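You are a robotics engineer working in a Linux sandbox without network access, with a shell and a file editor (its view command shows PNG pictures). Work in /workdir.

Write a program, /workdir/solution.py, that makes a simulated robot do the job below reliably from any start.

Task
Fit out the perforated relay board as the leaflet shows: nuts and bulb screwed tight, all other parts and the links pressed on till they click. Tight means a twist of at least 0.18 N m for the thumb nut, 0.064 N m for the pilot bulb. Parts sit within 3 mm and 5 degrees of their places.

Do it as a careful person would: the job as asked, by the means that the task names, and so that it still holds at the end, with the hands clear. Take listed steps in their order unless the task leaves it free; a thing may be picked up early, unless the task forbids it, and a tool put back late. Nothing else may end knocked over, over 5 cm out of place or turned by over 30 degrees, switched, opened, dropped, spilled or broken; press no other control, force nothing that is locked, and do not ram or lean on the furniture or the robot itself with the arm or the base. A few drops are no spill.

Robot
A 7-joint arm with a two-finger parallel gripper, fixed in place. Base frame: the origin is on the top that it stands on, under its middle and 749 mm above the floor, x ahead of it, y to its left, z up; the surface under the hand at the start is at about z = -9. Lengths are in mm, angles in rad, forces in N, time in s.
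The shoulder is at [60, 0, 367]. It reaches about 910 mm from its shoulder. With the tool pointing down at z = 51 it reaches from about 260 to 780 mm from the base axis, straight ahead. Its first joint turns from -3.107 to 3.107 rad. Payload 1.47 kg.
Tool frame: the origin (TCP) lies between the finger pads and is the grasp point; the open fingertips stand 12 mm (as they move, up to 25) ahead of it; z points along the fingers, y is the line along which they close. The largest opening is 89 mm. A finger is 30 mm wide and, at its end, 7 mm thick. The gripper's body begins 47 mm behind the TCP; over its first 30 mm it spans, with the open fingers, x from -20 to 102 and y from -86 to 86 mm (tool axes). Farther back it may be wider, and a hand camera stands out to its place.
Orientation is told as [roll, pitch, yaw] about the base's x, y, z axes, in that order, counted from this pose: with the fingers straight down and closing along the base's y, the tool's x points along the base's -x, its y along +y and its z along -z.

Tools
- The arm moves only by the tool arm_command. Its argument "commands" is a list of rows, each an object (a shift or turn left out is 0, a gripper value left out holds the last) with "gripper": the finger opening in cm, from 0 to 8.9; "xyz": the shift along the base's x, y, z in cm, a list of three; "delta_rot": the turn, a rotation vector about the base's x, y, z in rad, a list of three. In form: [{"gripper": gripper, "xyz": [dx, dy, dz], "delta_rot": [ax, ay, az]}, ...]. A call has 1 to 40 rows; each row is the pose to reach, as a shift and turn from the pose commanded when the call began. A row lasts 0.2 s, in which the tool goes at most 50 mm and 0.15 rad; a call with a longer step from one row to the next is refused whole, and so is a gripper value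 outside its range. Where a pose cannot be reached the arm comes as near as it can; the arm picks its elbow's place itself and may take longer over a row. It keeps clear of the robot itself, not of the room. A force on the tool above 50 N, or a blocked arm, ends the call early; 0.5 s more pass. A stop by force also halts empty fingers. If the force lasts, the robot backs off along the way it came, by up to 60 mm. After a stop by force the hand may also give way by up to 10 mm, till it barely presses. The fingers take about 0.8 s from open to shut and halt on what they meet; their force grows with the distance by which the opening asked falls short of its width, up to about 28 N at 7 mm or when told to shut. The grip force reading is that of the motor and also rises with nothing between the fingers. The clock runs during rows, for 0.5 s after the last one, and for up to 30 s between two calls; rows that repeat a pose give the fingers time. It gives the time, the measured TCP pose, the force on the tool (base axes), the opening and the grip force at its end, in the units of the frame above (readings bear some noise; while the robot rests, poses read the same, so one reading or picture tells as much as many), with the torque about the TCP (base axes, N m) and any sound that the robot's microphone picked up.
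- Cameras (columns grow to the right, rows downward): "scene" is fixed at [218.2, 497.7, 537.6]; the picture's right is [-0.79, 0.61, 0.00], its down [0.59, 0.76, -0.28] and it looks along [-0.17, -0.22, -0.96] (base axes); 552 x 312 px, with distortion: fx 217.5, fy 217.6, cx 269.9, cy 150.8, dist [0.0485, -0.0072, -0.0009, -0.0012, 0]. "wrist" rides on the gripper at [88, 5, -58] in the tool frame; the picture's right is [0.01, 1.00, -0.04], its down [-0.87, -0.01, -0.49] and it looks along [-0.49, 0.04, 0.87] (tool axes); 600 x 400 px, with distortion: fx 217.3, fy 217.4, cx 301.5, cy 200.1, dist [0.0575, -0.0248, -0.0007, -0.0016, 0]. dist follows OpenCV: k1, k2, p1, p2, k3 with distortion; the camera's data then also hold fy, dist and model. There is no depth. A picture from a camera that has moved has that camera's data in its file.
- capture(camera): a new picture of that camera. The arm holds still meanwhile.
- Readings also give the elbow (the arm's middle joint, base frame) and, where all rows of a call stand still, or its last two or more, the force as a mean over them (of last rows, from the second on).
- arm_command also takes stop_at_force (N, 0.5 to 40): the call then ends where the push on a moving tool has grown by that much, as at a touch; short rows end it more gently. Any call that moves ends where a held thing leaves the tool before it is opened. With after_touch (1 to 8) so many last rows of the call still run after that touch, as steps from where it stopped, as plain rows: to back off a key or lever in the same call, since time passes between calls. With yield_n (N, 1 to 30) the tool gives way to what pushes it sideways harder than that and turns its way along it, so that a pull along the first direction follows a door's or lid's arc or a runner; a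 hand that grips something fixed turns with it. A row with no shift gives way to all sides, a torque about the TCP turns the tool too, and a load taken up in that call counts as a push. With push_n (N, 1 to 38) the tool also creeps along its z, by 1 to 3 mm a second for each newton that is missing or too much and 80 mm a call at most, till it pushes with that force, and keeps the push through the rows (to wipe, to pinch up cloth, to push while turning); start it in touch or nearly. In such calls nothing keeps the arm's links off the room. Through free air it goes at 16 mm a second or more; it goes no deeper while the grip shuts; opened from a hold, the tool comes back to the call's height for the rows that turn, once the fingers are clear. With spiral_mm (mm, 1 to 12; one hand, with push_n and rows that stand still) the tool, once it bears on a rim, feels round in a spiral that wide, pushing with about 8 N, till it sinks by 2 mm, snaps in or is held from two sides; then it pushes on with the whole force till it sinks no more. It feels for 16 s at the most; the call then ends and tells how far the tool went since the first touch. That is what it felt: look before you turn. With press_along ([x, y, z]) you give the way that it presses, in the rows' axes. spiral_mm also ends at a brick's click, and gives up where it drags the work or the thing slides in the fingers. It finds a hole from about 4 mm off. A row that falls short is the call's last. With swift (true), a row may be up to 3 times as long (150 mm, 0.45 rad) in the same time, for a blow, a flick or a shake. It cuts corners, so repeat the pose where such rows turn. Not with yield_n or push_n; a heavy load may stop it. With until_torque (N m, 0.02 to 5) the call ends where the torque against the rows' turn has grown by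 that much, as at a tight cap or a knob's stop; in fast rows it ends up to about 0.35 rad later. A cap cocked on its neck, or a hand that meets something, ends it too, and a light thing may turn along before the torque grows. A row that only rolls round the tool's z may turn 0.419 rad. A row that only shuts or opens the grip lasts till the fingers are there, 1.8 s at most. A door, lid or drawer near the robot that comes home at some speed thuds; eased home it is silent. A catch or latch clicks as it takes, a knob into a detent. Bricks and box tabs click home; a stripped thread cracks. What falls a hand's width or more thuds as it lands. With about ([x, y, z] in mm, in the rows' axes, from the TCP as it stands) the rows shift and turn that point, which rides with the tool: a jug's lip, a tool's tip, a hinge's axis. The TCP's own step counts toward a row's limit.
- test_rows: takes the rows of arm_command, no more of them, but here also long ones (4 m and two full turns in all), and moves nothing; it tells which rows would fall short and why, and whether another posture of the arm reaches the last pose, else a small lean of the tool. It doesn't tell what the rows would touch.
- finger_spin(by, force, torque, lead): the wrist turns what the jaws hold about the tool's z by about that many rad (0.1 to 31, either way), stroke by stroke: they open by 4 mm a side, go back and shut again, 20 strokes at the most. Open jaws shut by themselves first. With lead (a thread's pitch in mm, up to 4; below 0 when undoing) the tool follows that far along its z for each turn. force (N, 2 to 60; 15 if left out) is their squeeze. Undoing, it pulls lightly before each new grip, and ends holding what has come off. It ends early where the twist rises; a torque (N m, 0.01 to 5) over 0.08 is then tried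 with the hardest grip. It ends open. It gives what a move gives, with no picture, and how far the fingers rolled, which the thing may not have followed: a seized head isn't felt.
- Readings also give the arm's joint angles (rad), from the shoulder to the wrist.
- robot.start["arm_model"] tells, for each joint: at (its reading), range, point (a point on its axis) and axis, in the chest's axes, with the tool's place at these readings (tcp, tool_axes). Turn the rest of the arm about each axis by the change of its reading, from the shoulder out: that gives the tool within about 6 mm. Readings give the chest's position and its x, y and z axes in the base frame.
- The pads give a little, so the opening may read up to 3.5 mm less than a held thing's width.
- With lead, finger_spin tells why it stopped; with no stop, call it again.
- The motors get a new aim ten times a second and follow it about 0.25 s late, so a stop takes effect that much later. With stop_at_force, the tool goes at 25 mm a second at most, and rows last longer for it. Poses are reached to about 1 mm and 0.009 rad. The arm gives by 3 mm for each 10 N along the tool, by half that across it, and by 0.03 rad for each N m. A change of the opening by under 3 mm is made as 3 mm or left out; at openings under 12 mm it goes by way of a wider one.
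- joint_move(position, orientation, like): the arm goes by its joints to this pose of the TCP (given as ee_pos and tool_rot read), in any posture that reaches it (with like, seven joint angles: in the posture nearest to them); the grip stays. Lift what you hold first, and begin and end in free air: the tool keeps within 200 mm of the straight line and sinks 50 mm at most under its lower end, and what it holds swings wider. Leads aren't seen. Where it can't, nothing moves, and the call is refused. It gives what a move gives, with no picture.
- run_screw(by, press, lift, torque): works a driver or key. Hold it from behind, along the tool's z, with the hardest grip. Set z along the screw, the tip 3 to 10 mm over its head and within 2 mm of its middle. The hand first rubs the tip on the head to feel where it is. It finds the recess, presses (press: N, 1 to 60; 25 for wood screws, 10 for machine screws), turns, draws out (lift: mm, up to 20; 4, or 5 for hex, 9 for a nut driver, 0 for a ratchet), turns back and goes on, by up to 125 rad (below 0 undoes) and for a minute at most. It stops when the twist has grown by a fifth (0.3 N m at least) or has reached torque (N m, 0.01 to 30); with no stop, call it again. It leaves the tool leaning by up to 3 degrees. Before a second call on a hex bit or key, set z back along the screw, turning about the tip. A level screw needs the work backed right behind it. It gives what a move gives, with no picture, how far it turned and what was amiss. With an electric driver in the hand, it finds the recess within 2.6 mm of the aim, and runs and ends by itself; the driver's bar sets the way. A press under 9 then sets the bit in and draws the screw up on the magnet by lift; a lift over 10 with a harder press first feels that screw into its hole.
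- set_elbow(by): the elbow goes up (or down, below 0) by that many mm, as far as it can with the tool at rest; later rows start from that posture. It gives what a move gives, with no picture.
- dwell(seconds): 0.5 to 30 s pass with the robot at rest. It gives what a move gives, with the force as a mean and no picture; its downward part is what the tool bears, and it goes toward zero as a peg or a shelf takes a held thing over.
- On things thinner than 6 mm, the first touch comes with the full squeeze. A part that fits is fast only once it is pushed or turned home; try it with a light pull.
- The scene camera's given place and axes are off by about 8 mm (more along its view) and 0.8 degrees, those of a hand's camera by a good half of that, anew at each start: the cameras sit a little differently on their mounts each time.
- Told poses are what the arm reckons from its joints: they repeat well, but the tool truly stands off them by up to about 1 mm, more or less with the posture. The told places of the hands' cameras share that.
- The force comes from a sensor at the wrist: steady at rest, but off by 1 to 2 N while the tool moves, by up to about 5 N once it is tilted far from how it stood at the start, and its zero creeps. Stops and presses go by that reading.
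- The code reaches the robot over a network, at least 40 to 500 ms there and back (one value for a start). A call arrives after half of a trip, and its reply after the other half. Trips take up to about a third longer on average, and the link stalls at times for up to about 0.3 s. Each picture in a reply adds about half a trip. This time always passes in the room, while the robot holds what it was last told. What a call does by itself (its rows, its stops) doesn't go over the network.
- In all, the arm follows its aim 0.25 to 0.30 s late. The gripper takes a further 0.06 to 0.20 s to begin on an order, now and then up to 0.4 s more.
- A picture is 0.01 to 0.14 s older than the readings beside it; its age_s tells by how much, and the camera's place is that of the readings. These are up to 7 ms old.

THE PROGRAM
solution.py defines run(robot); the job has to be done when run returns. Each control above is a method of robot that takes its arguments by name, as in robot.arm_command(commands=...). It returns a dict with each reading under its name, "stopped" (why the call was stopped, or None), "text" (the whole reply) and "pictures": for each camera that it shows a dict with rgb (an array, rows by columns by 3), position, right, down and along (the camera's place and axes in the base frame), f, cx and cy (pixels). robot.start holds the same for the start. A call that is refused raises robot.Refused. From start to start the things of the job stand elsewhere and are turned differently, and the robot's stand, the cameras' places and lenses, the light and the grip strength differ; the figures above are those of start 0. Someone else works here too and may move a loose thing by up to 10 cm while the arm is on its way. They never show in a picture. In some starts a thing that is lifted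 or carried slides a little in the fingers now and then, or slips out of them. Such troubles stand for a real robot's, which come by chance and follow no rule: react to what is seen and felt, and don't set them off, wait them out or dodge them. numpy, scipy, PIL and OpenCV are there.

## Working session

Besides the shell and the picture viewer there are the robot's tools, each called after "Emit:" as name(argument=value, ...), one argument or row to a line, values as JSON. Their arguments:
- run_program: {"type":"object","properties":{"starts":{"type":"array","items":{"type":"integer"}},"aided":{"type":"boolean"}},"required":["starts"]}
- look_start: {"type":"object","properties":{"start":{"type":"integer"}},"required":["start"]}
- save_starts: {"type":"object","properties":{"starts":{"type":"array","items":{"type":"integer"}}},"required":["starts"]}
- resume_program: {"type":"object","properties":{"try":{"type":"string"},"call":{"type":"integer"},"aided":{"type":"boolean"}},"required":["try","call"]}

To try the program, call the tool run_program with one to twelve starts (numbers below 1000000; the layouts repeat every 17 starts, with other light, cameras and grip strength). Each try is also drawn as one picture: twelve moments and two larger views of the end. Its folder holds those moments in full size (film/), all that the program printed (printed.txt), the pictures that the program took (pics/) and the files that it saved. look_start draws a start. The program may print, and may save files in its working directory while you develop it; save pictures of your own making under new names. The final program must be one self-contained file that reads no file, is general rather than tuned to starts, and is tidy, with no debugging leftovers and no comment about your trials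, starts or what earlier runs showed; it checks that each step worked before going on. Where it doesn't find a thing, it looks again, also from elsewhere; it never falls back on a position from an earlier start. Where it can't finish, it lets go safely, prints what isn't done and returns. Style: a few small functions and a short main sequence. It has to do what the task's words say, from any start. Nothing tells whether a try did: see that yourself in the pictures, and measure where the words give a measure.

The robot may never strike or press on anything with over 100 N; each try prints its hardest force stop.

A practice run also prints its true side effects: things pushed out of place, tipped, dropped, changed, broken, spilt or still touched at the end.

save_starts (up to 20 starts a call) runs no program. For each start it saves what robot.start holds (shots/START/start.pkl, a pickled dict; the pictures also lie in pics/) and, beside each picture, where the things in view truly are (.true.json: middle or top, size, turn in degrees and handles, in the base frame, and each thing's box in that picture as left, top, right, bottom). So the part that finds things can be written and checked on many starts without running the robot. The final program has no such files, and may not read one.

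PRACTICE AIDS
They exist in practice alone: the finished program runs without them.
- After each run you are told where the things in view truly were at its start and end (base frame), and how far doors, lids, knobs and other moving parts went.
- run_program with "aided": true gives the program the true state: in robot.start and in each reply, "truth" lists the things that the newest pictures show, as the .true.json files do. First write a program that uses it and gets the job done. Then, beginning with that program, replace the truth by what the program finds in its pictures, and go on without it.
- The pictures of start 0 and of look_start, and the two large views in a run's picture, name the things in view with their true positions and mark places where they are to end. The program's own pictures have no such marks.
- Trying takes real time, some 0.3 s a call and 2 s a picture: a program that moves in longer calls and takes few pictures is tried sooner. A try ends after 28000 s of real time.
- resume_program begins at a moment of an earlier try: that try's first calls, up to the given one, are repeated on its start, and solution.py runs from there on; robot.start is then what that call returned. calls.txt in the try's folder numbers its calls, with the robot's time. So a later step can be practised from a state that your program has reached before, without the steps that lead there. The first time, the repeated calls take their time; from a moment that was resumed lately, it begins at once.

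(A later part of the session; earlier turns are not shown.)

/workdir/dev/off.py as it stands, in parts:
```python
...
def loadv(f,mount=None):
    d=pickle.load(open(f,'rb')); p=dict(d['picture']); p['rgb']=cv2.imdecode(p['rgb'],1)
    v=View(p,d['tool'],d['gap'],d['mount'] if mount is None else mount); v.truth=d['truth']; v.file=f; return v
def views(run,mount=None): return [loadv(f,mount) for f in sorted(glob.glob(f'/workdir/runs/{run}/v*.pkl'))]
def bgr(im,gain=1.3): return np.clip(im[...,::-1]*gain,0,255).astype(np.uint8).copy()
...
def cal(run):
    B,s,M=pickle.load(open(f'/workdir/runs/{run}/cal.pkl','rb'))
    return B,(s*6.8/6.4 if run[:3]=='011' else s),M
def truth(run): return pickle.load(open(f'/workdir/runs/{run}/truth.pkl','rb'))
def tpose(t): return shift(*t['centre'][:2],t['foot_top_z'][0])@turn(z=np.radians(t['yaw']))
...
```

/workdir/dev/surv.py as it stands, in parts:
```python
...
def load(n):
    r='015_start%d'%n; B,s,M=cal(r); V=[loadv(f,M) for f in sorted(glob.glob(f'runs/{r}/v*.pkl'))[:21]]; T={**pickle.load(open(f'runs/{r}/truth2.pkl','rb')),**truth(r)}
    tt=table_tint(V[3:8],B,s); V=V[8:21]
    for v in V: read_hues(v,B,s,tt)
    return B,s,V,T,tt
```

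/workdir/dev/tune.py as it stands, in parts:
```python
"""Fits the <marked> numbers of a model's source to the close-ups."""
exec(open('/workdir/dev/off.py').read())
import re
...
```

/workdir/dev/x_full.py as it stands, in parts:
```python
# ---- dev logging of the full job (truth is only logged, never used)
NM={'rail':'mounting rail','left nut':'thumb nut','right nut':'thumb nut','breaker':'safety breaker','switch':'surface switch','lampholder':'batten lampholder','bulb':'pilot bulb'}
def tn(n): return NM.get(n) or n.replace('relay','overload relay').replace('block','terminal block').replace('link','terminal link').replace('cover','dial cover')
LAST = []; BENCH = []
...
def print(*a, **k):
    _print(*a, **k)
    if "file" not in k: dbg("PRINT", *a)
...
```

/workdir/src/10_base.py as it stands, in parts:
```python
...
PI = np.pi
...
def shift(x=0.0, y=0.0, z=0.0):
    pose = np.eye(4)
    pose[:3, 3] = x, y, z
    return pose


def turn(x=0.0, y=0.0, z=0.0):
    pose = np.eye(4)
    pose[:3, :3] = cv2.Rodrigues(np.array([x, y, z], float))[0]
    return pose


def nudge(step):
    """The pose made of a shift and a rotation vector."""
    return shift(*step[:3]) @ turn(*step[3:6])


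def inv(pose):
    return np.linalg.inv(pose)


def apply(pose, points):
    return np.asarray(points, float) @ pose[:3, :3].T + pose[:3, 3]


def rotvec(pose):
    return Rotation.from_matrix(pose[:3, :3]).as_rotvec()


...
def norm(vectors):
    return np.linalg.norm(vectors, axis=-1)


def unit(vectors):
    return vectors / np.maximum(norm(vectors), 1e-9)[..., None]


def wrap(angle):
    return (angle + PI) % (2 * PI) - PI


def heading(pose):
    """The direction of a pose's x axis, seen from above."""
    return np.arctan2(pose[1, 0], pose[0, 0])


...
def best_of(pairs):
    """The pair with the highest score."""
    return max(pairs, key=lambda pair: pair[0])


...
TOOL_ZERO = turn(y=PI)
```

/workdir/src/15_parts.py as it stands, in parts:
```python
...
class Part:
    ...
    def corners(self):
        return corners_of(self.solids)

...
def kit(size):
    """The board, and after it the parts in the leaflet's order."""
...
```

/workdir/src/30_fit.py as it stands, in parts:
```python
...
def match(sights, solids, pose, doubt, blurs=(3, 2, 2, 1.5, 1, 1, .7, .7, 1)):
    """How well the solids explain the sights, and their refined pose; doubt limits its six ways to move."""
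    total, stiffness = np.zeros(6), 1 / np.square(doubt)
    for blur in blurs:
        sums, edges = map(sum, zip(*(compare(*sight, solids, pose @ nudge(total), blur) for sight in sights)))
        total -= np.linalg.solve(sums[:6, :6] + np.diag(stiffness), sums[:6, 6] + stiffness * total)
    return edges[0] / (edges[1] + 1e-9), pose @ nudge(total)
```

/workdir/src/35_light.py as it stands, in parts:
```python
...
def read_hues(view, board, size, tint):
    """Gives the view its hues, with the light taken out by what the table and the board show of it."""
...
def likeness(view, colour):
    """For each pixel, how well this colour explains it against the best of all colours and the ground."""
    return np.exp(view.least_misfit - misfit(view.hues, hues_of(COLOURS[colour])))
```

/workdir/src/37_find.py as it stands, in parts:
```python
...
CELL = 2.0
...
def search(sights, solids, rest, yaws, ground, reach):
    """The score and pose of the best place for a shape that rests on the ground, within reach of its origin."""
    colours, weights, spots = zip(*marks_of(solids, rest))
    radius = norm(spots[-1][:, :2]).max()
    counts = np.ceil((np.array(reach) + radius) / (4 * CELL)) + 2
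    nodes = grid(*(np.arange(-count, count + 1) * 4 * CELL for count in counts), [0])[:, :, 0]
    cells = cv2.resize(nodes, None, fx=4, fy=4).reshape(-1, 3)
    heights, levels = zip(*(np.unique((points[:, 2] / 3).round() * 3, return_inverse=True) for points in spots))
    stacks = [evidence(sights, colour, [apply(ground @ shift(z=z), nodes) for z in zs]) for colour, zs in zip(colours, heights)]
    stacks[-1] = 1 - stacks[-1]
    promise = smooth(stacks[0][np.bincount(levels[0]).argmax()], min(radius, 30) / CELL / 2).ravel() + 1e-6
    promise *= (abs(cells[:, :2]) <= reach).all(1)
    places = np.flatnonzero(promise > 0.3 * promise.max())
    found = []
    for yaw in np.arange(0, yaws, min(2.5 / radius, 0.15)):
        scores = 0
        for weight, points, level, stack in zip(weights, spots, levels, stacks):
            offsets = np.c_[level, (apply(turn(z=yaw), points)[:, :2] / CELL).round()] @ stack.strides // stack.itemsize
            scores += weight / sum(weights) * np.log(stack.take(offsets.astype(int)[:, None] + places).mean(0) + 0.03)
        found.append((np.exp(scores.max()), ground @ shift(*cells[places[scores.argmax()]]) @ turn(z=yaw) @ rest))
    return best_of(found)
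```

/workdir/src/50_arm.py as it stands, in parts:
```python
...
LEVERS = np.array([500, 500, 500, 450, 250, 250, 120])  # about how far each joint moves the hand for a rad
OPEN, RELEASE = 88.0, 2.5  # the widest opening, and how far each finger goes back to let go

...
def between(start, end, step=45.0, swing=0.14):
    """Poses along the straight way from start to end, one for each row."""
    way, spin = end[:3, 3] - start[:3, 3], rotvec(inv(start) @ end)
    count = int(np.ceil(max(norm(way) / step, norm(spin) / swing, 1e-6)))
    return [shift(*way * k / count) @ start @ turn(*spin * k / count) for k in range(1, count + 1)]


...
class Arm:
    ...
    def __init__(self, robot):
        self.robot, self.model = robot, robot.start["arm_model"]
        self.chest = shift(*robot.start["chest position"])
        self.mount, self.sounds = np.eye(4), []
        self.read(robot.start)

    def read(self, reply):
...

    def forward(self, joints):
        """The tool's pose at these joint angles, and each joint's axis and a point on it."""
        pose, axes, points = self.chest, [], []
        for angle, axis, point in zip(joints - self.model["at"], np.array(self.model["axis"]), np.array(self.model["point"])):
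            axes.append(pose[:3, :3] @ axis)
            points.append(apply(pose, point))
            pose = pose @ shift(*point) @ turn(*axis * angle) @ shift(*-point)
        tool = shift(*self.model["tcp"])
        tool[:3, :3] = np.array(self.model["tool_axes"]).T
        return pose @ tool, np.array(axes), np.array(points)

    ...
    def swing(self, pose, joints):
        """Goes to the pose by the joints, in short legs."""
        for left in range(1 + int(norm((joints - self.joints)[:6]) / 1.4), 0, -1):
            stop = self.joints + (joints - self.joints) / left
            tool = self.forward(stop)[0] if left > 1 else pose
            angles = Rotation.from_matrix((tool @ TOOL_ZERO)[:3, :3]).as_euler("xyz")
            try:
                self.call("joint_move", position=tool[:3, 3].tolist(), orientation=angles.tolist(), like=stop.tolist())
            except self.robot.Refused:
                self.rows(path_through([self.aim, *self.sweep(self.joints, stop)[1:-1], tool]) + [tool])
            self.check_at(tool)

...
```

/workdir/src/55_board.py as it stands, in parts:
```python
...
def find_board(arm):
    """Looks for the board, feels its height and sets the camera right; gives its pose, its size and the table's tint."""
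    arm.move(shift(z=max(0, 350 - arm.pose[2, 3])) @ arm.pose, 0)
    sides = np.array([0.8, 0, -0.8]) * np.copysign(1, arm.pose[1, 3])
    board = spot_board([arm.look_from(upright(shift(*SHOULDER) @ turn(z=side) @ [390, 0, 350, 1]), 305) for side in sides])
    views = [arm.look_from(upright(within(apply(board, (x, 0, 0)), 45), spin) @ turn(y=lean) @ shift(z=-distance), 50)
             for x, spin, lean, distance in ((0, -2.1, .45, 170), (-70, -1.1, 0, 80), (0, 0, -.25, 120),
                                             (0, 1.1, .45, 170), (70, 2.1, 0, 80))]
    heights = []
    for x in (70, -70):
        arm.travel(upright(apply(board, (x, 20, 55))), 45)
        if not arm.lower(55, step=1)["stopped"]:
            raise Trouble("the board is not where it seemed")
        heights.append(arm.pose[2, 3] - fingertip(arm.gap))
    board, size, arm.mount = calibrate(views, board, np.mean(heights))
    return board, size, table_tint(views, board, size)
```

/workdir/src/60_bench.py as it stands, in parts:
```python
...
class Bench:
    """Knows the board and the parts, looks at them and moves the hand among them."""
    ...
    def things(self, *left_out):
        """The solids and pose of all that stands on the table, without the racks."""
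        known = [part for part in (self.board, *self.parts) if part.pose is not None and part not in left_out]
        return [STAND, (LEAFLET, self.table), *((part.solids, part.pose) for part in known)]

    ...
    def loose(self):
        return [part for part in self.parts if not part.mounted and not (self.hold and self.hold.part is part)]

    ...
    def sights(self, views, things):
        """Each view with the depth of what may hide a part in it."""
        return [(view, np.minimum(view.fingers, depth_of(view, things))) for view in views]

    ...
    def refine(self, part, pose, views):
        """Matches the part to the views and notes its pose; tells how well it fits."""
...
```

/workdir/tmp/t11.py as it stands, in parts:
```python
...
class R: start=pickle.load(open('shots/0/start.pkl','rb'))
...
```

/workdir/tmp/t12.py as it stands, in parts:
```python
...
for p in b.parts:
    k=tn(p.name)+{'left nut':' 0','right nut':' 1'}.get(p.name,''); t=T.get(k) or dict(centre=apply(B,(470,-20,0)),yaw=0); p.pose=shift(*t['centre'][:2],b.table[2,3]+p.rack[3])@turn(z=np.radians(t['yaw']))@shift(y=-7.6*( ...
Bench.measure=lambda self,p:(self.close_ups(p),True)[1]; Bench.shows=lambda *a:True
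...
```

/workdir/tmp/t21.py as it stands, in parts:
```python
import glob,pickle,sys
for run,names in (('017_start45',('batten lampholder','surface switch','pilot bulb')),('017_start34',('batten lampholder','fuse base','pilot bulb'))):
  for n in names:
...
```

```bash
cd /workdir
cat > tmp/t22.py <<'EOF'
exec(open('/workdir/dev/off.py').read())
NM={'rail':'mounting rail','left nut':'thumb nut','right nut':'thumb nut','breaker':'safety breaker','switch':'surface switch','lampholder':'batten lampholder','bulb':'pilot bulb'}
def tn(n): return NM.get(n) or n.replace('relay','overload relay').replace('block','terminal block').replace('link','terminal link').replace('cover','dial cover')
for run in sys.argv[1:]:
    st=pickle.load(open(sorted(glob.glob(f'runs/{run}/state*.pkl'))[0],'rb')); K={p.name:p for p in kit(st['size'])}
    out=[]
    for f in sorted(glob.glob(f'runs/{run}/held*.pkl')):
        n,g=pickle.load(open(f,'rb')); v=loadv(f.replace('held','v')); p=K[n]; pose=v.tool@inv(g)
        ts=[t for t in v.truth if t['name']==tn(n)]
        c=apply(pose,(p.corners.min(0)+p.corners.max(0))/2)
        t=min(ts,key=lambda t:norm(t['centre']-c)) if ts else None
        if t and t['tilt']>8: continue
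        S=[(v,v.fingers)]
        r=[match(S,p.solids,shift(z=-dz)@pose,[.15,.7,4,.003,.003,.003] if abs(g[1,1])>.7 else [.7,.15,4,.003,.003,.003],(3,2,1.5,1,1)) for dz in (0,5)]
        q,P=best_of(r)
        out.append('%s %s/%.1f q%.2f'%(n.split()[-1][:4],'%.1f'%(t['centre']-c)[2] if t else '-',(P-pose)[2,3],q))
    print(run,'; '.join(out))
EOF
(python3 tmp/t22.py 017_start46 017_start45 > tmp/o1.txt &  python3 tmp/t22.py 017_start41 017_start34 > tmp/o2.txt; wait); cat tmp/o1.txt tmp/o2.txt
```

```text
017_start46 rail -0.8/-1.7 q0.43; nut 0.3/-0.7 q0.66; nut 0.3/1.1 q0.56; rela 0.0/0.4 q0.38; rela 1.0/0.9 q0.46; bloc -0.1/0.2 q0.20; bloc 0.3/-0.2 q0.57; bloc 0.0/0.2 q0.36; cove -0.3/-0.4 q0.61; cove 1.3/1.7 q0.36; link -0.2/0.9 q0.89; link -0.5/1.1 q0.87; link -1.0/-0.5 q0.74; link -0.7/1.0 q0.67; base 0.7/-6.5 q-0.05; brea -5.0/-5.3 q0.54; swit -0.5/-0.4 q0.16; lamp 0.1/1.1 q0.42; lamp 8.5/-2.3 q0.02; lamp 8.7/-1.5 q0.02; lamp -3.4/-3.1 q0.37; lamp 9.0/-2.1 q0.06; lamp 8.9/-1.8 q0.03; lamp 0.4/1.2 q0.42; lamp 8.4/-2.4 q0.03; lamp 9.1/-1.4 q0.07; lamp -6.3/-6.1 q0.15; lamp 0.4/0.7 q0.40; lamp 9.0/-1.5 q0.11; lamp 9.0/-1.4 q0.06; bulb -/-0.7 q0.51; carr 0.0/-0.4 q0.66
017_start45 rail -0.9/-0.8 q0.38; nut 0.4/0.7 q0.51; nut 0.8/-8.0 q0.57; rela -0.5/0.5 q0.31; rela -1.5/-0.5 q0.50; bloc -1.4/-0.0 q0.52; bloc -0.9/0.5 q0.57; bloc -0.5/0.2 q0.59; cove -0.1/-0.3 q0.68; cove -0.7/-0.2 q0.45; link -0.9/-0.3 q0.87; link -0.8/0.9 q0.89; link -0.5/-0.4 q0.49; link -0.8/0.8 q0.67; base 0.1/1.1 q0.61; brea -0.1/-0.4 q0.47; swit -0.3/0.7 q-0.21; lamp -0.9/-1.5 q0.22; lamp -0.8/-2.2 q0.27; lamp -1.1/-2.1 q0.30; bulb -/-0.7 q0.36; carr -0.3/0.6 q0.71
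017_start41 rail 0.0/-0.5 q0.36; nut 0.5/0.7 q0.76; nut 1.1/0.4 q0.57; rela 1.1/1.0 q0.40; rela -0.6/0.1 q0.33; bloc -0.2/0.3 q0.52; bloc -0.7/0.1 q0.62; bloc -0.2/-0.4 q0.41; cove 1.0/1.4 q0.63; cove 0.5/-0.2 q0.43; cove 0.5/-0.2 q0.32; cove 0.4/-1.3 q0.43; cove -0.5/-1.1 q0.43; cove 0.0/-0.3 q0.29; cove 0.4/-0.0 q0.43; cove 0.3/-0.4 q0.40; cove 0.0/-1.1 q0.37; link 0.4/1.7 q0.89; link -1.7/0.1 q0.79; link -0.0/-0.6 q0.81; base -/-0.9 q-0.05; brea -1.0/-0.6 q0.61; swit 0.2/0.5 q0.31; lamp -/-0.4 q0.41; lamp -/-2.3 q-0.01; lamp -/-1.8 q0.02; lamp -/-0.1 q0.47; lamp -/5.8 q0.28; lamp -/6.1 q0.27; lamp -/-0.1 q0.30; bulb -/-0.3 q0.29; carr -/-0.0 q0.69
017_start34 rail -0.0/-0.7 q0.42; nut 0.5/0.7 q0.63; nut 0.0/-0.2 q0.40; rela 0.0/-0.3 q0.27; rela 0.8/1.0 q0.38; bloc -0.9/-0.9 q0.28; bloc -0.1/-0.2 q0.54; bloc -0.2/-0.7 q0.64; cove -1.8/-1.9 q0.73; cove -0.2/-0.4 q0.35; link -0.9/0.1 q0.87; link 0.0/0.8 q0.78; link -1.3/-1.2 q0.79; link -0.8/0.3 q0.73; base 0.2/-0.4 q0.03; brea -0.6/-0.8 q0.61; swit -0.8/-4.4 q0.12; lamp 0.1/0.8 q0.31; bulb -/-0.7 q0.15; bulb -/1.7 q-0.02; bulb -/2.1 q0.01; bulb -/1.8 q-0.03; bulb -0.2/-1.3 q-0.04; bulb -/2.1 q0.00; bulb -/1.2 q-0.08; bulb -/-0.5 q-0.20; carr 1.7/-0.8 q0.75
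```

```bash
cd /workdir && cat > tmp/t23.py <<'EOF'
import glob,pickle,json,collections
c=collections.Counter();n=collections.Counter()
def add(src,ts):
    for t in ts:
        n[t['name']]+=1
        if t.get('tilt',0)>2: print(src,t['name'],t['tilt'],end='; ')
for f in sorted(glob.glob('runs/01[15]*/truth.pkl')): add(f[5:-10],pickle.load(open(f,'rb')).values())
print(n.most_common(3), len(glob.glob('shots/*')))
f=glob.glob('shots/*/pics/*scene*.true.json'); print(len(f)); print(open(f[0]).read()[:600])
EOF
python3 tmp/t23.py; cat tmp/t5.py dev/surv.py tmp/par.sh tmp/smoke.sh; cat tmp/t12.py | head -60
```

```text
011_start1 mounting rail 5; 011_start3 mounting rail 3; 015_start18 mounting rail 5; 015_start20 mounting rail 3; [('thumb nut', 44), ('mounting rail', 22), ('grey overload relay', 22)] 17
17
{"time_s": 0.0, "things": [{"name": "mounting rail", "centre": [330.0, 91.0, 7.0], "size": [297.0, 35.0, 13.0], "yaw": 36.0, "tilt": 3, "foot_top_z": [-8.0, 21.0], "box": [319, 114, 389, 157]}, {"name": "thumb nut", "centre": [273.0, -41.0, 1.0], "size": [25.0, 25.0, 18.0], "yaw": -22.0, "tilt": 0, "foot_top_z": [-8.0, 10.0]}, {"name": "thumb nut", "centre": [310.0, -85.0, 1.0], "size": [25.0, 25.0, 18.0], "yaw": -73.0, "tilt": 0, "foot_top_z": [-8.0, 10.0]}, {"name": "grey overload relay", "centre": [221.0, 589.0, 34.0], "size": [45.0, 75.0, 84.0], "yaw": -66.0, "tilt": 0, "foot_top_z": [-8.0
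exec(open('dev/surv.py').read())
for n in map(int,sys.argv[1:]):
    t0=time.time(); B,s,W,T,tt=load(n); out=[]; err=[]; R={}
    for k,(S,folds,perch) in SH.items():
        S=scaled(S,s); sc,P=search(W,S,shift(z=perch*s),folds,B@shift(0,-10,-16),(540,270)); R[k]=P
        for v,u in W: u&=~ndimage.binary_dilation(np.isfinite(depth_of(v,[(S,P)])),iterations=2)
        es=[(norm((P-tpose2(k,t,s))[:2,3]),np.degrees(wrap((heading(P)-np.radians(t['yaw']))*folds)/folds)) for m,t in T.items() if m==k or 'nut' in m and 'nut' in k]
        e=min(es) if es else (0,0)
        out.append('%2.0f'%(sc*100))
        if e[0]>3.5 or abs(e[1])>9: err.append(k[:4]+k.split()[-1][:3]+'(%.0f,%.0f)'%e)
    pickle.dump(R,open(f'tmp/det{n}.pkl','wb'))
    print('%2d'%n,'%.0fs'%(time.time()-t0),' '.join(out),*err,flush=True)
exec(open('dev/off.py').read()); exec(open('dev/sh.py').read())
def load(n):
    r='015_start%d'%n; B,s,M=cal(r); V=[loadv(f,M) for f in sorted(glob.glob(f'runs/{r}/v*.pkl'))[:21]]; T={**pickle.load(open(f'runs/{r}/truth2.pkl','rb')),**truth(r)}
    tt=table_tint(V[3:8],B,s); V=V[8:21]
    for v in V: read_hues(v,B,s,tt)
    return B,s,V,T,tt
export OMP_NUM_THREADS=1 OPENBLAS_NUM_THREADS=1
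python3 $1 17 18 20 24 26 27 > tmp/o1.txt 2>&1 & python3 $1 28 30 31 32 33 9 > tmp/o2.txt 2>&1; wait; cat tmp/o1.txt tmp/o2.txt
export OMP_NUM_THREADS=1 OPENBLAS_NUM_THREADS=1; (for n in 17 18 20 24; do python3 tmp/t12.py $n; done > tmp/o1.txt 2>&1 &  for n in 28 32 27 33; do python3 tmp/t12.py $n; done > tmp/o2.txt 2>&1; wait); cat tmp/o1.txt tmp/o2.txt | uniq
# kinematic smoke test of the whole flow with perception stubbed
import pickle,os,numpy as np,sys,time
src=open('dev/mock.py').read().split("os.makedirs")[0]; exec(src)
os.makedirs('/tmp/mock',exist_ok=True); os.chdir('/tmp/mock'); open('log.txt','w')
exec(open('/workdir/solution.py').read())
n=int(sys.argv[1]); r='/workdir/runs/015_start%d/'%n; B,s,M=pickle.load(open(r+'cal.pkl','rb')); T=pickle.load(open(r+'truth.pkl','rb'))
rb=Robot(n%17); ac=rb.arm_command
def cmd(commands,**k):
    q=ac(commands,**k)
    if commands[-1].get('gripper')==0 and W: rb.r['finger_gap']=q['finger_gap']=W[-1].width-1
    q['text']='heard: snap' if 'push_n' in k else ''
    P=shift(*q['ee_pos']); P[:3,:3]=Rotation.from_euler('xyz',q['tool_rot']).as_matrix()@TOOL_ZERO[:3,:3]; j=arm.solve(P,np.array(rb.r['joint angles']))
    if j is not None: rb.r['joint angles']=q['joint angles']=j.tolist()
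    return q
JT=[0,0]
def jm(position,orientation,like):
    JT[0]+=1; JT[1]+=abs(np.subtract(like,rb.r['joint angles'])).max()/.9+.8
    rb.r.update({'ee_pos':position,'tool_rot':orientation,'joint angles':like}); return dict(rb.r)
rb.joint_move=jm
rb.arm_command=cmd; rb.finger_spin=lambda **k: dict(rb.r,stopped='twist'); W=[]
_wrap(G_,'pick',before=lambda b,h: W.append(h))
_tr=Arm.travel
def tr(self,pose,floor,things=(STAND,),gap=None,load=()):
    try: return _tr(self,pose,floor,things,gap,load)
    except Trouble:
        print('from',self.aim[:3,3].round(),self.joints,'to',pose[:3,3].round(),self.posture(pose),floor)
        points=np.vstack([hand_points(self.gap,0,12),*load])
        for h in min(self.aim[2,3],pose[2,3])+np.arange(0,400,30):
            a,e=raised(self.aim,h),raised(pose,h); f,l=self.solve(a,self.joints),self.solve(e,self.posture(pose))
            print(round(h),f,l,*([round(min(apply(t,points)[:,2].min() for t in self.sweep(f,l))),[(i,round(c)) for i,th in enumerate(things) if (c:=min(clearance(apply(t,points),[th],15) for t in self.sweep(f,l)))<15]] if f is not None and l is not None else ()))
        sys.exit()
Arm.travel=tr
arm=Arm(rb); b=Bench(arm,B,s,np.array([0,-.2,-.5])); t0=time.time()
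if len(sys.argv)>2: b.survey(); b.measure(b.parts[0]); b.seek(b.parts[3]); b.shows(b.look(),b.parts[3]); print(time.time()-t0)
read_hues=lambda *a:0
[b.look_down(apply(b.table,(x,y,0)),side) for x,side,ys in SURVEY for y in ys]
for p in b.parts:
    k=tn(p.name)+{'left nut':' 0','right nut':' 1'}.get(p.name,''); t=T.get(k) or dict(centre=apply(B,(470,-20,0)),yaw=0); p.pose=shift(*t['centre'][:2],b.table[2,3]+p.rack[3])@turn(z=np.radians(t['yaw']))@shift(y=-7.6*('relay' in k)); p.rack_pose=p.pose if p.rack[3] else None
Bench.measure=lambda self,p:(self.close_ups(p),True)[1]; Bench.shows=lambda *a:True
for p in b.parts: fit(b,p)
print(n,time.time()-t0,_N,JT)
```

```bash
cd /workdir && mkdir -p old && cp -r src old/src_017 && python3 - <<'EOF'
import re
def sub(f,a,b,n=1):
    s=open(f).read(); assert s.count(a)>=1,(f,a); open(f,'w').write(s.replace(a,b) if n==0 else s.replace(a,b,n))
f='src/50_arm.py'
s=open(f).read()
a=s.index("        self.mount, self.sounds"); b=s.index("    def forward(")
s=s[:a]+'''        self.mount, self.zero = np.eye(4), np.zeros(3)
        self.owed = 0  # how many clicks are yet to be heard
        self.read(robot.start)

    def read(self, reply):
        self.reply = reply
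        self.aim = self.pose = shift(*reply["ee_pos"])
        self.pose[:3, :3] = Rotation.from_euler("xyz", reply["tool_rot"]).as_matrix() @ TOOL_ZERO[:3, :3]
        self.gap, self.force = reply["finger_gap"], reply["wrist_force"] - self.zero
        self.joints = np.array(reply["joint angles"])
        return reply

    def call(self, control, **arguments):
        reply = getattr(self.robot, control)(**arguments)
        sounds = "".join(re.findall("heard.*", reply["text"]))
        self.owed = max(self.owed + sounds.count("pop") - sounds.count("snap"), 0)
        return self.read(reply) if "ee_pos" in reply else reply

    def rows(self, poses, gap=None, **options):
        """Runs through the poses, and notes the commanded pose that the next rows count from."""
        for first in range(0, len(poses), 40):
            start, batch = self.aim, poses[first:first + 40]
            commands = [{"xyz": ((pose - start)[:3, 3] / 10).tolist(), "delta_rot": rotvec(pose @ inv(start)).tolist(),
                         **({} if gap is None else {"gripper": float(np.clip(gap, 0, OPEN)) / 10})} for pose in batch]
            reply = self.call("arm_command", commands=commands, **options)
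            if "on the row's line" in reply["text"]:
                way = unit((batch[-1] - start)[:3, 3])
                self.aim = shift(*way * (way @ (self.pose - start)[:3, 3])) @ start
            if reply["stopped"] or "out of reach" in reply["text"] or "push_n" in options:
                break
            self.aim = batch[-1]
        return self.reply

    def move(self, pose, gap=None, step=45.0, rest=1, **options):
        return self.rows(between(self.aim, pose, step) + [pose] * rest, gap, **options)

    def lift(self, distance):
        return self.move(shift(z=distance) @ self.aim, step=8, rest=0)

    def lower(self, distance):
        """Goes down from free air until something is touched; forces count from here."""
        self.zero = self.zero + self.force
        return self.move(shift(z=-distance) @ self.aim, step=1, rest=0, stop_at_force=4)

    def press(self, force, done, toward=None):
        """Pushes down in small steps until done or at that force, steering against drift but yielding to side forces."""
        line = self.aim if toward is None else toward
        for _ in range(16):
            if done() or self.force[2] > force - 1.5:
                break
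            drift = np.clip((line - self.pose)[:2, 3] + GIVE[:2] * self.force[:2], -1.5, 1.5)
            aim = nudge(np.r_[0.8 * drift, -min(GIVE[2] * (force - self.force[2]), 2), 0.7 * rotvec(line @ inv(self.pose))])
            aim = shift(*self.aim[:3, 3]) @ aim @ shift(*-self.aim[:3, 3]) @ self.aim
            if self.move(aim, step=1.3, rest=0)["stopped"]:
                break
        self.move(shift(*(self.pose - line)[:3, 3] + 0.1 * GIVE * self.force) @ line, step=4)
        self.ease()

    def ease(self):
        """Gives way until the tool is all but free of load."""
        for _ in range(3):
            if norm(self.force - [0, 0, 1.5]) > 3:
                self.move(shift(*0.8 * GIVE * (self.force - [0, 0, 1.5])) @ self.aim, step=2)
                self.aim = self.pose

'''+s[b:]
s=s.replace('''like=stop.tolist())
''','''like=stop.tolist())
                self.aim = self.pose if self.reply["stopped"] else tool
''')
s=s.replace('''OPEN, RELEASE =''','''GIVE = np.array([0.25, 0.25, 0.38])  # how far the tool gives way for each newton
OPEN, RELEASE =''')
open(f,'w').write(s)
sub('src/55_board.py','arm.lower(55, step=1)','arm.lower(55)')

f='src/37_find.py'
s=open(f).read()
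a=s.index("    found = []")
s=s[:a]+'''    best, turns = np.zeros((2, len(places)))
    for yaw in np.arange(0, yaws, min(2.5 / radius, 0.15)):
        scores = 1
        for weight, points, level, stack in zip(weights, spots, levels, stacks):
            offsets = np.c_[level, (apply(turn(z=yaw), points)[:, :2] / CELL).round()] @ stack.strides // stack.itemsize
            scores *= (stack.take(offsets.astype(int)[:, None] + places).mean(0) + 0.03) ** (weight / sum(weights))
        best, turns = np.maximum(scores, best), np.where(scores > best, yaw, turns)
    while best.any():
        peak = best.argmax()
        yield best[peak], ground @ shift(*cells[places[peak]]) @ turn(z=turns[peak]) @ rest
        best[norm(cells[places] - cells[places[peak]]) < max(radius, 20)] = 0
'''
s=s.replace('"""The score and pose of the best place for a shape that rests on the ground, within reach of its origin."""','"""The scores and poses, best first, of the places for a shape that rests on the ground, within reach of its origin."""')
open(f,'w').write(s)
EOF
cat > tmp/t24.py <<'EOF'
# offline survey: candidates and their photometric quality
exec(open('/workdir/dev/off.py').read())
from itertools import islice
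NM={'rail':'mounting rail','left nut':'thumb nut','right nut':'thumb nut','breaker':'safety breaker','switch':'surface switch','lampholder':'batten lampholder','bulb':'pilot bulb'}
def tn(n): return NM.get(n) or n.replace('relay','overload relay').replace('block','terminal block').replace('link','terminal link').replace('cover','dial cover')
for run in sys.argv[1:]:
    fs=sorted(glob.glob(f'runs/{run}/state*.pkl'))
    if not fs: continue
    st=pickle.load(open(fs[0],'rb')); b=Bench(None,st['board'],st['size'],st['tint'])
    allv=sorted(glob.glob(f'runs/{run}/v*.pkl')); V=[loadv(f) for f in allv if f[-8:]<=fs[0][-8:]][-17:]
    T=[t for f in allv for t in pickle.load(open(f,'rb'))['truth'] or []]
    for v in V: read_hues(v,b.board.pose,b.size,b.tint)
    out=[]
    for part in sorted(b.loose(), key=lambda part: round(ConvexHull(part.corners).volume))[::-1]:
        C=list(islice(search(b.sights(V,b.things()),part.solids,shift(z=part.rack[3]),2*PI/part.folds,b.table,(560,280)),3)); R=[]
        for s,P in C:
            if s<.55*C[0][0]: break
            part.rack_pose=None
            q=b.refine(part,P,sorted(V,key=lambda v:norm((v.pose-P)[:2,3]))[:5])
            e=min([norm((t['centre']-part.pose[:3,3])[:2]) for t in T if t['name']==tn(part.name)],default=-1)
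            R.append((s+q,part.pose,'%.2f+%.2f%s'%(s,q,'?' if e<0 else '*' if e<12 else '')))
        part.pose=best_of(R)[1]; part.rack_pose=part.pose if part.rack[3] else None
        if len(R)>1 or R[0][2][-1] not in '*?': out.append(part.name+' '+' '.join(r[2] for r in R))
    print(run,'; '.join(out),flush=True)
EOF
export OMP_NUM_THREADS=1 OPENBLAS_NUM_THREADS=1; (python3 tmp/t24.py 017_start46 017_start45 016_start35 > tmp/o1.txt 2>&1 &  python3 tmp/t24.py 017_start41 017_start34 016_start49 > tmp/o2.txt 2>&1; wait); cat tmp/o1.txt tmp/o2.txt
```

```text
017_start46 blue relay 0.41+0.40* 0.35+0.57; grey relay 0.35+0.37 0.21+-0.07 0.20+0.16; fuse base 0.59+0.73* 0.37+0.06; bulb 0.90+0.57* 0.55+0.24 0.52+0.28; right nut 0.93+0.71* 0.90+0.66*; red link 0.95+0.68* 0.62+0.41 0.57+0.46; yellow link 0.91+0.63* 0.54+0.41; blue link 0.96+0.78* 0.81+0.28 0.68+0.43
017_start45 blue relay 0.55+0.45* 0.39+0.46; grey block 0.86+0.75* 0.50+0.11; fuse base 0.64+0.71* 0.37+0.14 0.37+0.22; bulb 0.89+0.43* 0.57+0.09 0.57+0.12; right nut 0.98+0.69* 0.96+0.63*; green link 0.85+0.76* 0.47+0.48; red link 0.73+0.78* 0.61+0.50 0.56+0.51; white cover 0.96+0.92* 0.64+0.47 0.62+0.35; yellow link 0.82+0.64* 0.51+0.43
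017_start41 lampholder 0.83+0.83? 0.47+0.14?; bulb 0.87+0.53? 0.56+0.36? 0.51+0.26?; right nut 0.99+0.80* 0.98+0.77*; red link 0.86+0.63* 0.60+0.44 0.57+0.55; yellow link 0.86+0.35 0.79+0.55 0.77+0.31
017_start34 blue relay 0.61+0.37* 0.36+0.48; lampholder 0.83+0.82* 0.46+0.02; fuse base 0.65+0.76* 0.44+0.16 0.37+0.17; bulb 0.90+0.38* 0.54+0.17 0.51+0.12; right nut 0.99+0.64* 0.98+0.68*; red link 0.95+0.64* 0.70+0.53; white cover 0.73+0.90* 0.57+0.56 0.55+0.54
```

```bash
cd /workdir && cat >> tmp/t24.py <<'EOF'
    if run=='017_start41':
        part=[p for p in b.parts if p.name=='yellow link'][0]; t=[t for t in T if t['name']==tn(part.name)][0]
        for s,P in islice(search(b.sights(V,b.things(part)),part.solids,shift(z=part.rack[3]),PI,b.table,(560,280)),14):
            part.rack_pose=None; q=b.refine(part,P,sorted(V,key=lambda v:norm((v.pose-P)[:2,3]))[:5])
            print('%.2f %.2f'%(s,q),(inv(tpose(t))@P)[:2,3].round(),'dz %.1f'%(part.pose-P)[2,3])
        print([((inv(tpose(t))@p.pose)[:2,3].round()) for p in b.parts if 'link' in p.name])
        ims=[]
        for v in sorted(V,key=lambda v:norm(v.pose[:2,3]-t['centre'][:2]))[:2]+sorted(V,key=lambda v:norm((v.pose-b.parts[-1].pose)[:2,3]))[:1]:
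            ims.append(np.vstack([bgr(v.rgb,1),bgr(np.dstack([likeness(v,'yellow')*255]*3),1)]))
        cv2.imwrite('tmp/a.png',np.hstack(ims))
EOF
python3 tmp/t24.py 017_start41
```

```text
017_start41 lampholder 0.83+0.83? 0.47+0.14?; bulb 0.87+0.53? 0.56+0.36? 0.51+0.26?; right nut 0.99+0.80* 0.98+0.77*; red link 0.86+0.63* 0.60+0.44 0.57+0.55; yellow link 0.86+0.35 0.79+0.55 0.77+0.31
0.86 0.35 [691. 169.] dz 4.3
0.79 0.55 [100.  15.] dz -1.2
0.77 0.31 [691. 149.] dz 2.7
0.76 0.59 [721. 209.] dz 1.1
0.76 0.30 [693. 233.] dz 4.0
0.73 0.29 [693. 199.] dz 6.2
0.71 0.64 [66. 15.] dz 1.4
0.71 0.32 [ 2. 11.] dz -2.4
0.68 0.15 [42. -9.] dz 0.9
0.68 0.32 [-38.  -5.] dz 0.4
0.68 0.45 [-64.   8.] dz 1.9
0.67 0.39 [721. 153.] dz 1.0
0.66 0.11 [74. -9.] dz 1.4
0.65 0.38 [-26.  11.] dz 2.2
[array([-38.,  -1.]), array([-29.,  15.]), array([39., -1.]), array([76.,  2.])]
```

View /workdir/tmp/a.png

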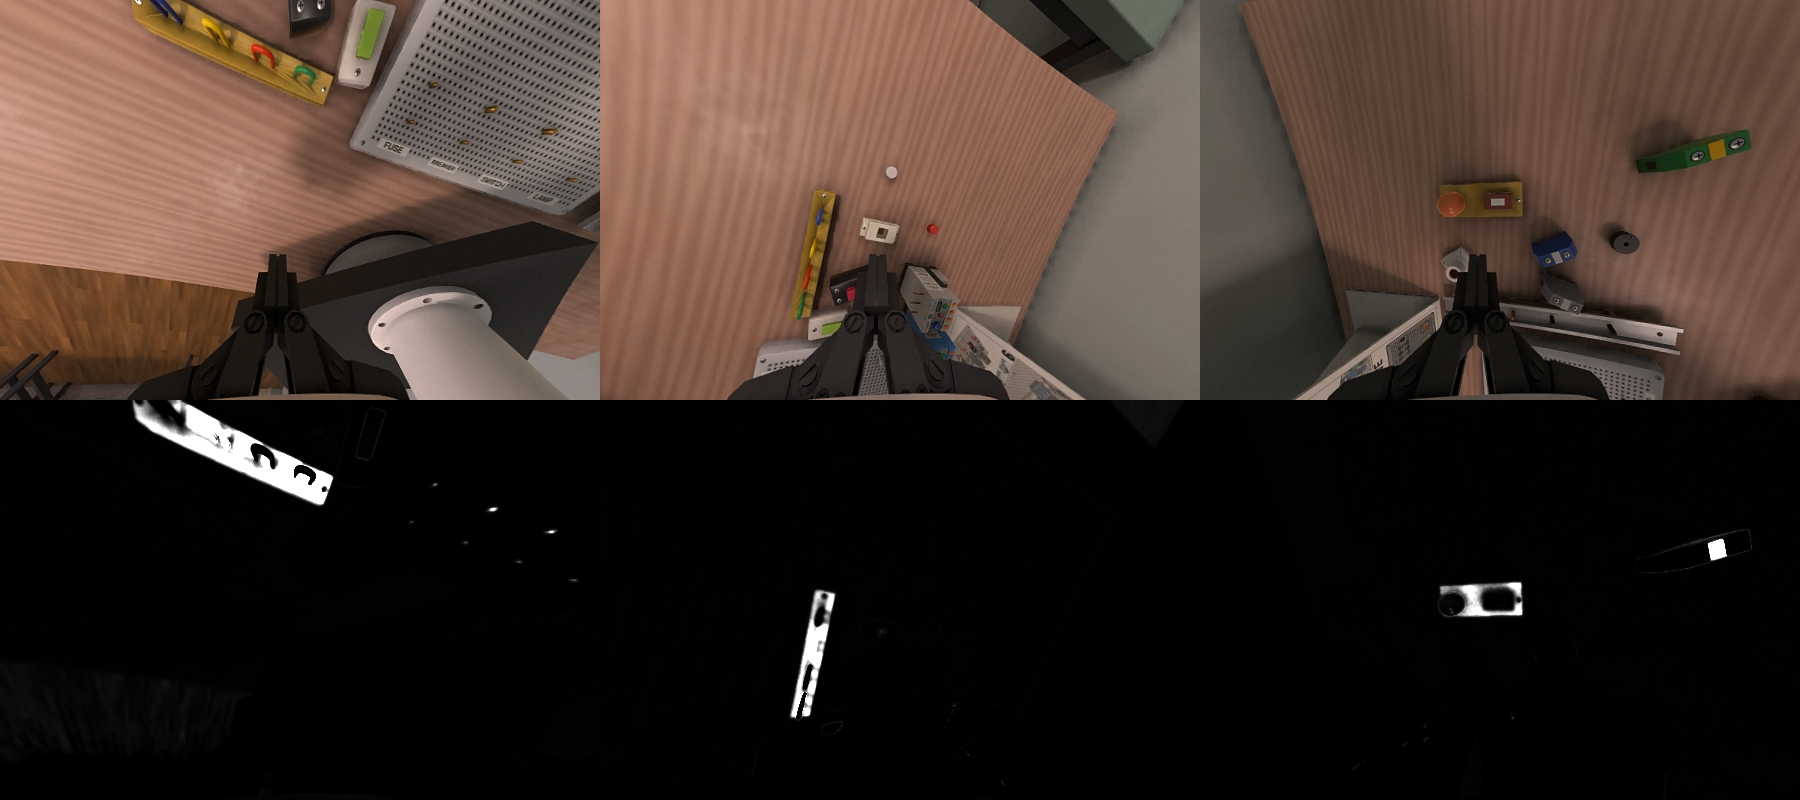

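```bash
cd /workdir && cat > tmp/t25.py <<'EOF'
exec(open('/workdir/dev/off.py').read())
for r in sorted(glob.glob('runs/015*')):
    B,s,M=cal(r[5:]); T=truth(r[5:]); L=[T.get(c+' terminal link') for c in ('blue','yellow','red','green')]
    L=[(c,t) for c,t in zip('byrg',L) if t]
    if len(L)<2: continue
    F=tpose(L[0][1]); print(r[9:],'%.3f'%s,[(c,*(apply(inv(F),t['centre'])[:2]/s).round(0).tolist()) for c,t in L[1:]],'yaw %.0f'%np.degrees(wrap(heading(F)-heading(B))),apply(inv(B),L[0][1]['centre'])[:2].round())
EOF
python3 tmp/t25.py
```

```text
start17 1.032 [('y', 37.0, 0.0), ('r', 76.0, -0.0), ('g', 114.0, 1.0)] yaw -0 [-358.  -80.]
start18 1.054 [('y', 38.0, 0.0), ('r', 76.0, 0.0), ('g', 114.0, 1.0)] yaw -0 [-360.  -80.]
start20 0.986 [('y', 38.0, 0.0), ('r', 76.0, 0.0), ('g', 114.0, 1.0)] yaw 0 [-356.  -81.]
start24 0.998 [('y', 39.0, 0.0), ('r', 77.0, 0.0), ('g', 114.0, 1.0)] yaw -0 [-357.  -79.]
start26 0.996 [('y', 38.0, -0.0), ('r', 76.0, 0.0), ('g', 115.0, -0.0)] yaw -0 [-357.  -80.]
start27 1.048 [('y', 38.0, 0.0), ('r', 76.0, 1.0), ('g', 115.0, 1.0)] yaw -0 [-360.  -81.]
start28 1.005 [('y', 39.0, 0.0), ('r', 77.0, 1.0), ('g', 114.0, 1.0)] yaw -0 [-358.  -80.]
start30 1.015 [('y', 38.0, -1.0), ('r', 76.0, -0.0), ('g', 114.0, 0.0)] yaw -0 [-358.  -79.]
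start31 0.951 [('y', -38.0, 0.0), ('r', 38.0, 1.0), ('g', 76.0, 0.0)] yaw 0 [-318.  -80.]
start32 0.997 [('y', 37.0, 0.0), ('r', 113.0, 1.0), ('g', 76.0, 1.0)] yaw -0 [-357.  -80.]
start33 1.057 [('y', 38.0, 0.0), ('r', -38.0, 1.0), ('g', -76.0, 0.0)] yaw -180 [-320.  -80.]
start9 0.999 [('y', 38.0, -0.0), ('r', 76.0, 0.0), ('g', 114.0, -0.0)] yaw 0 [-357.  -82.]
```

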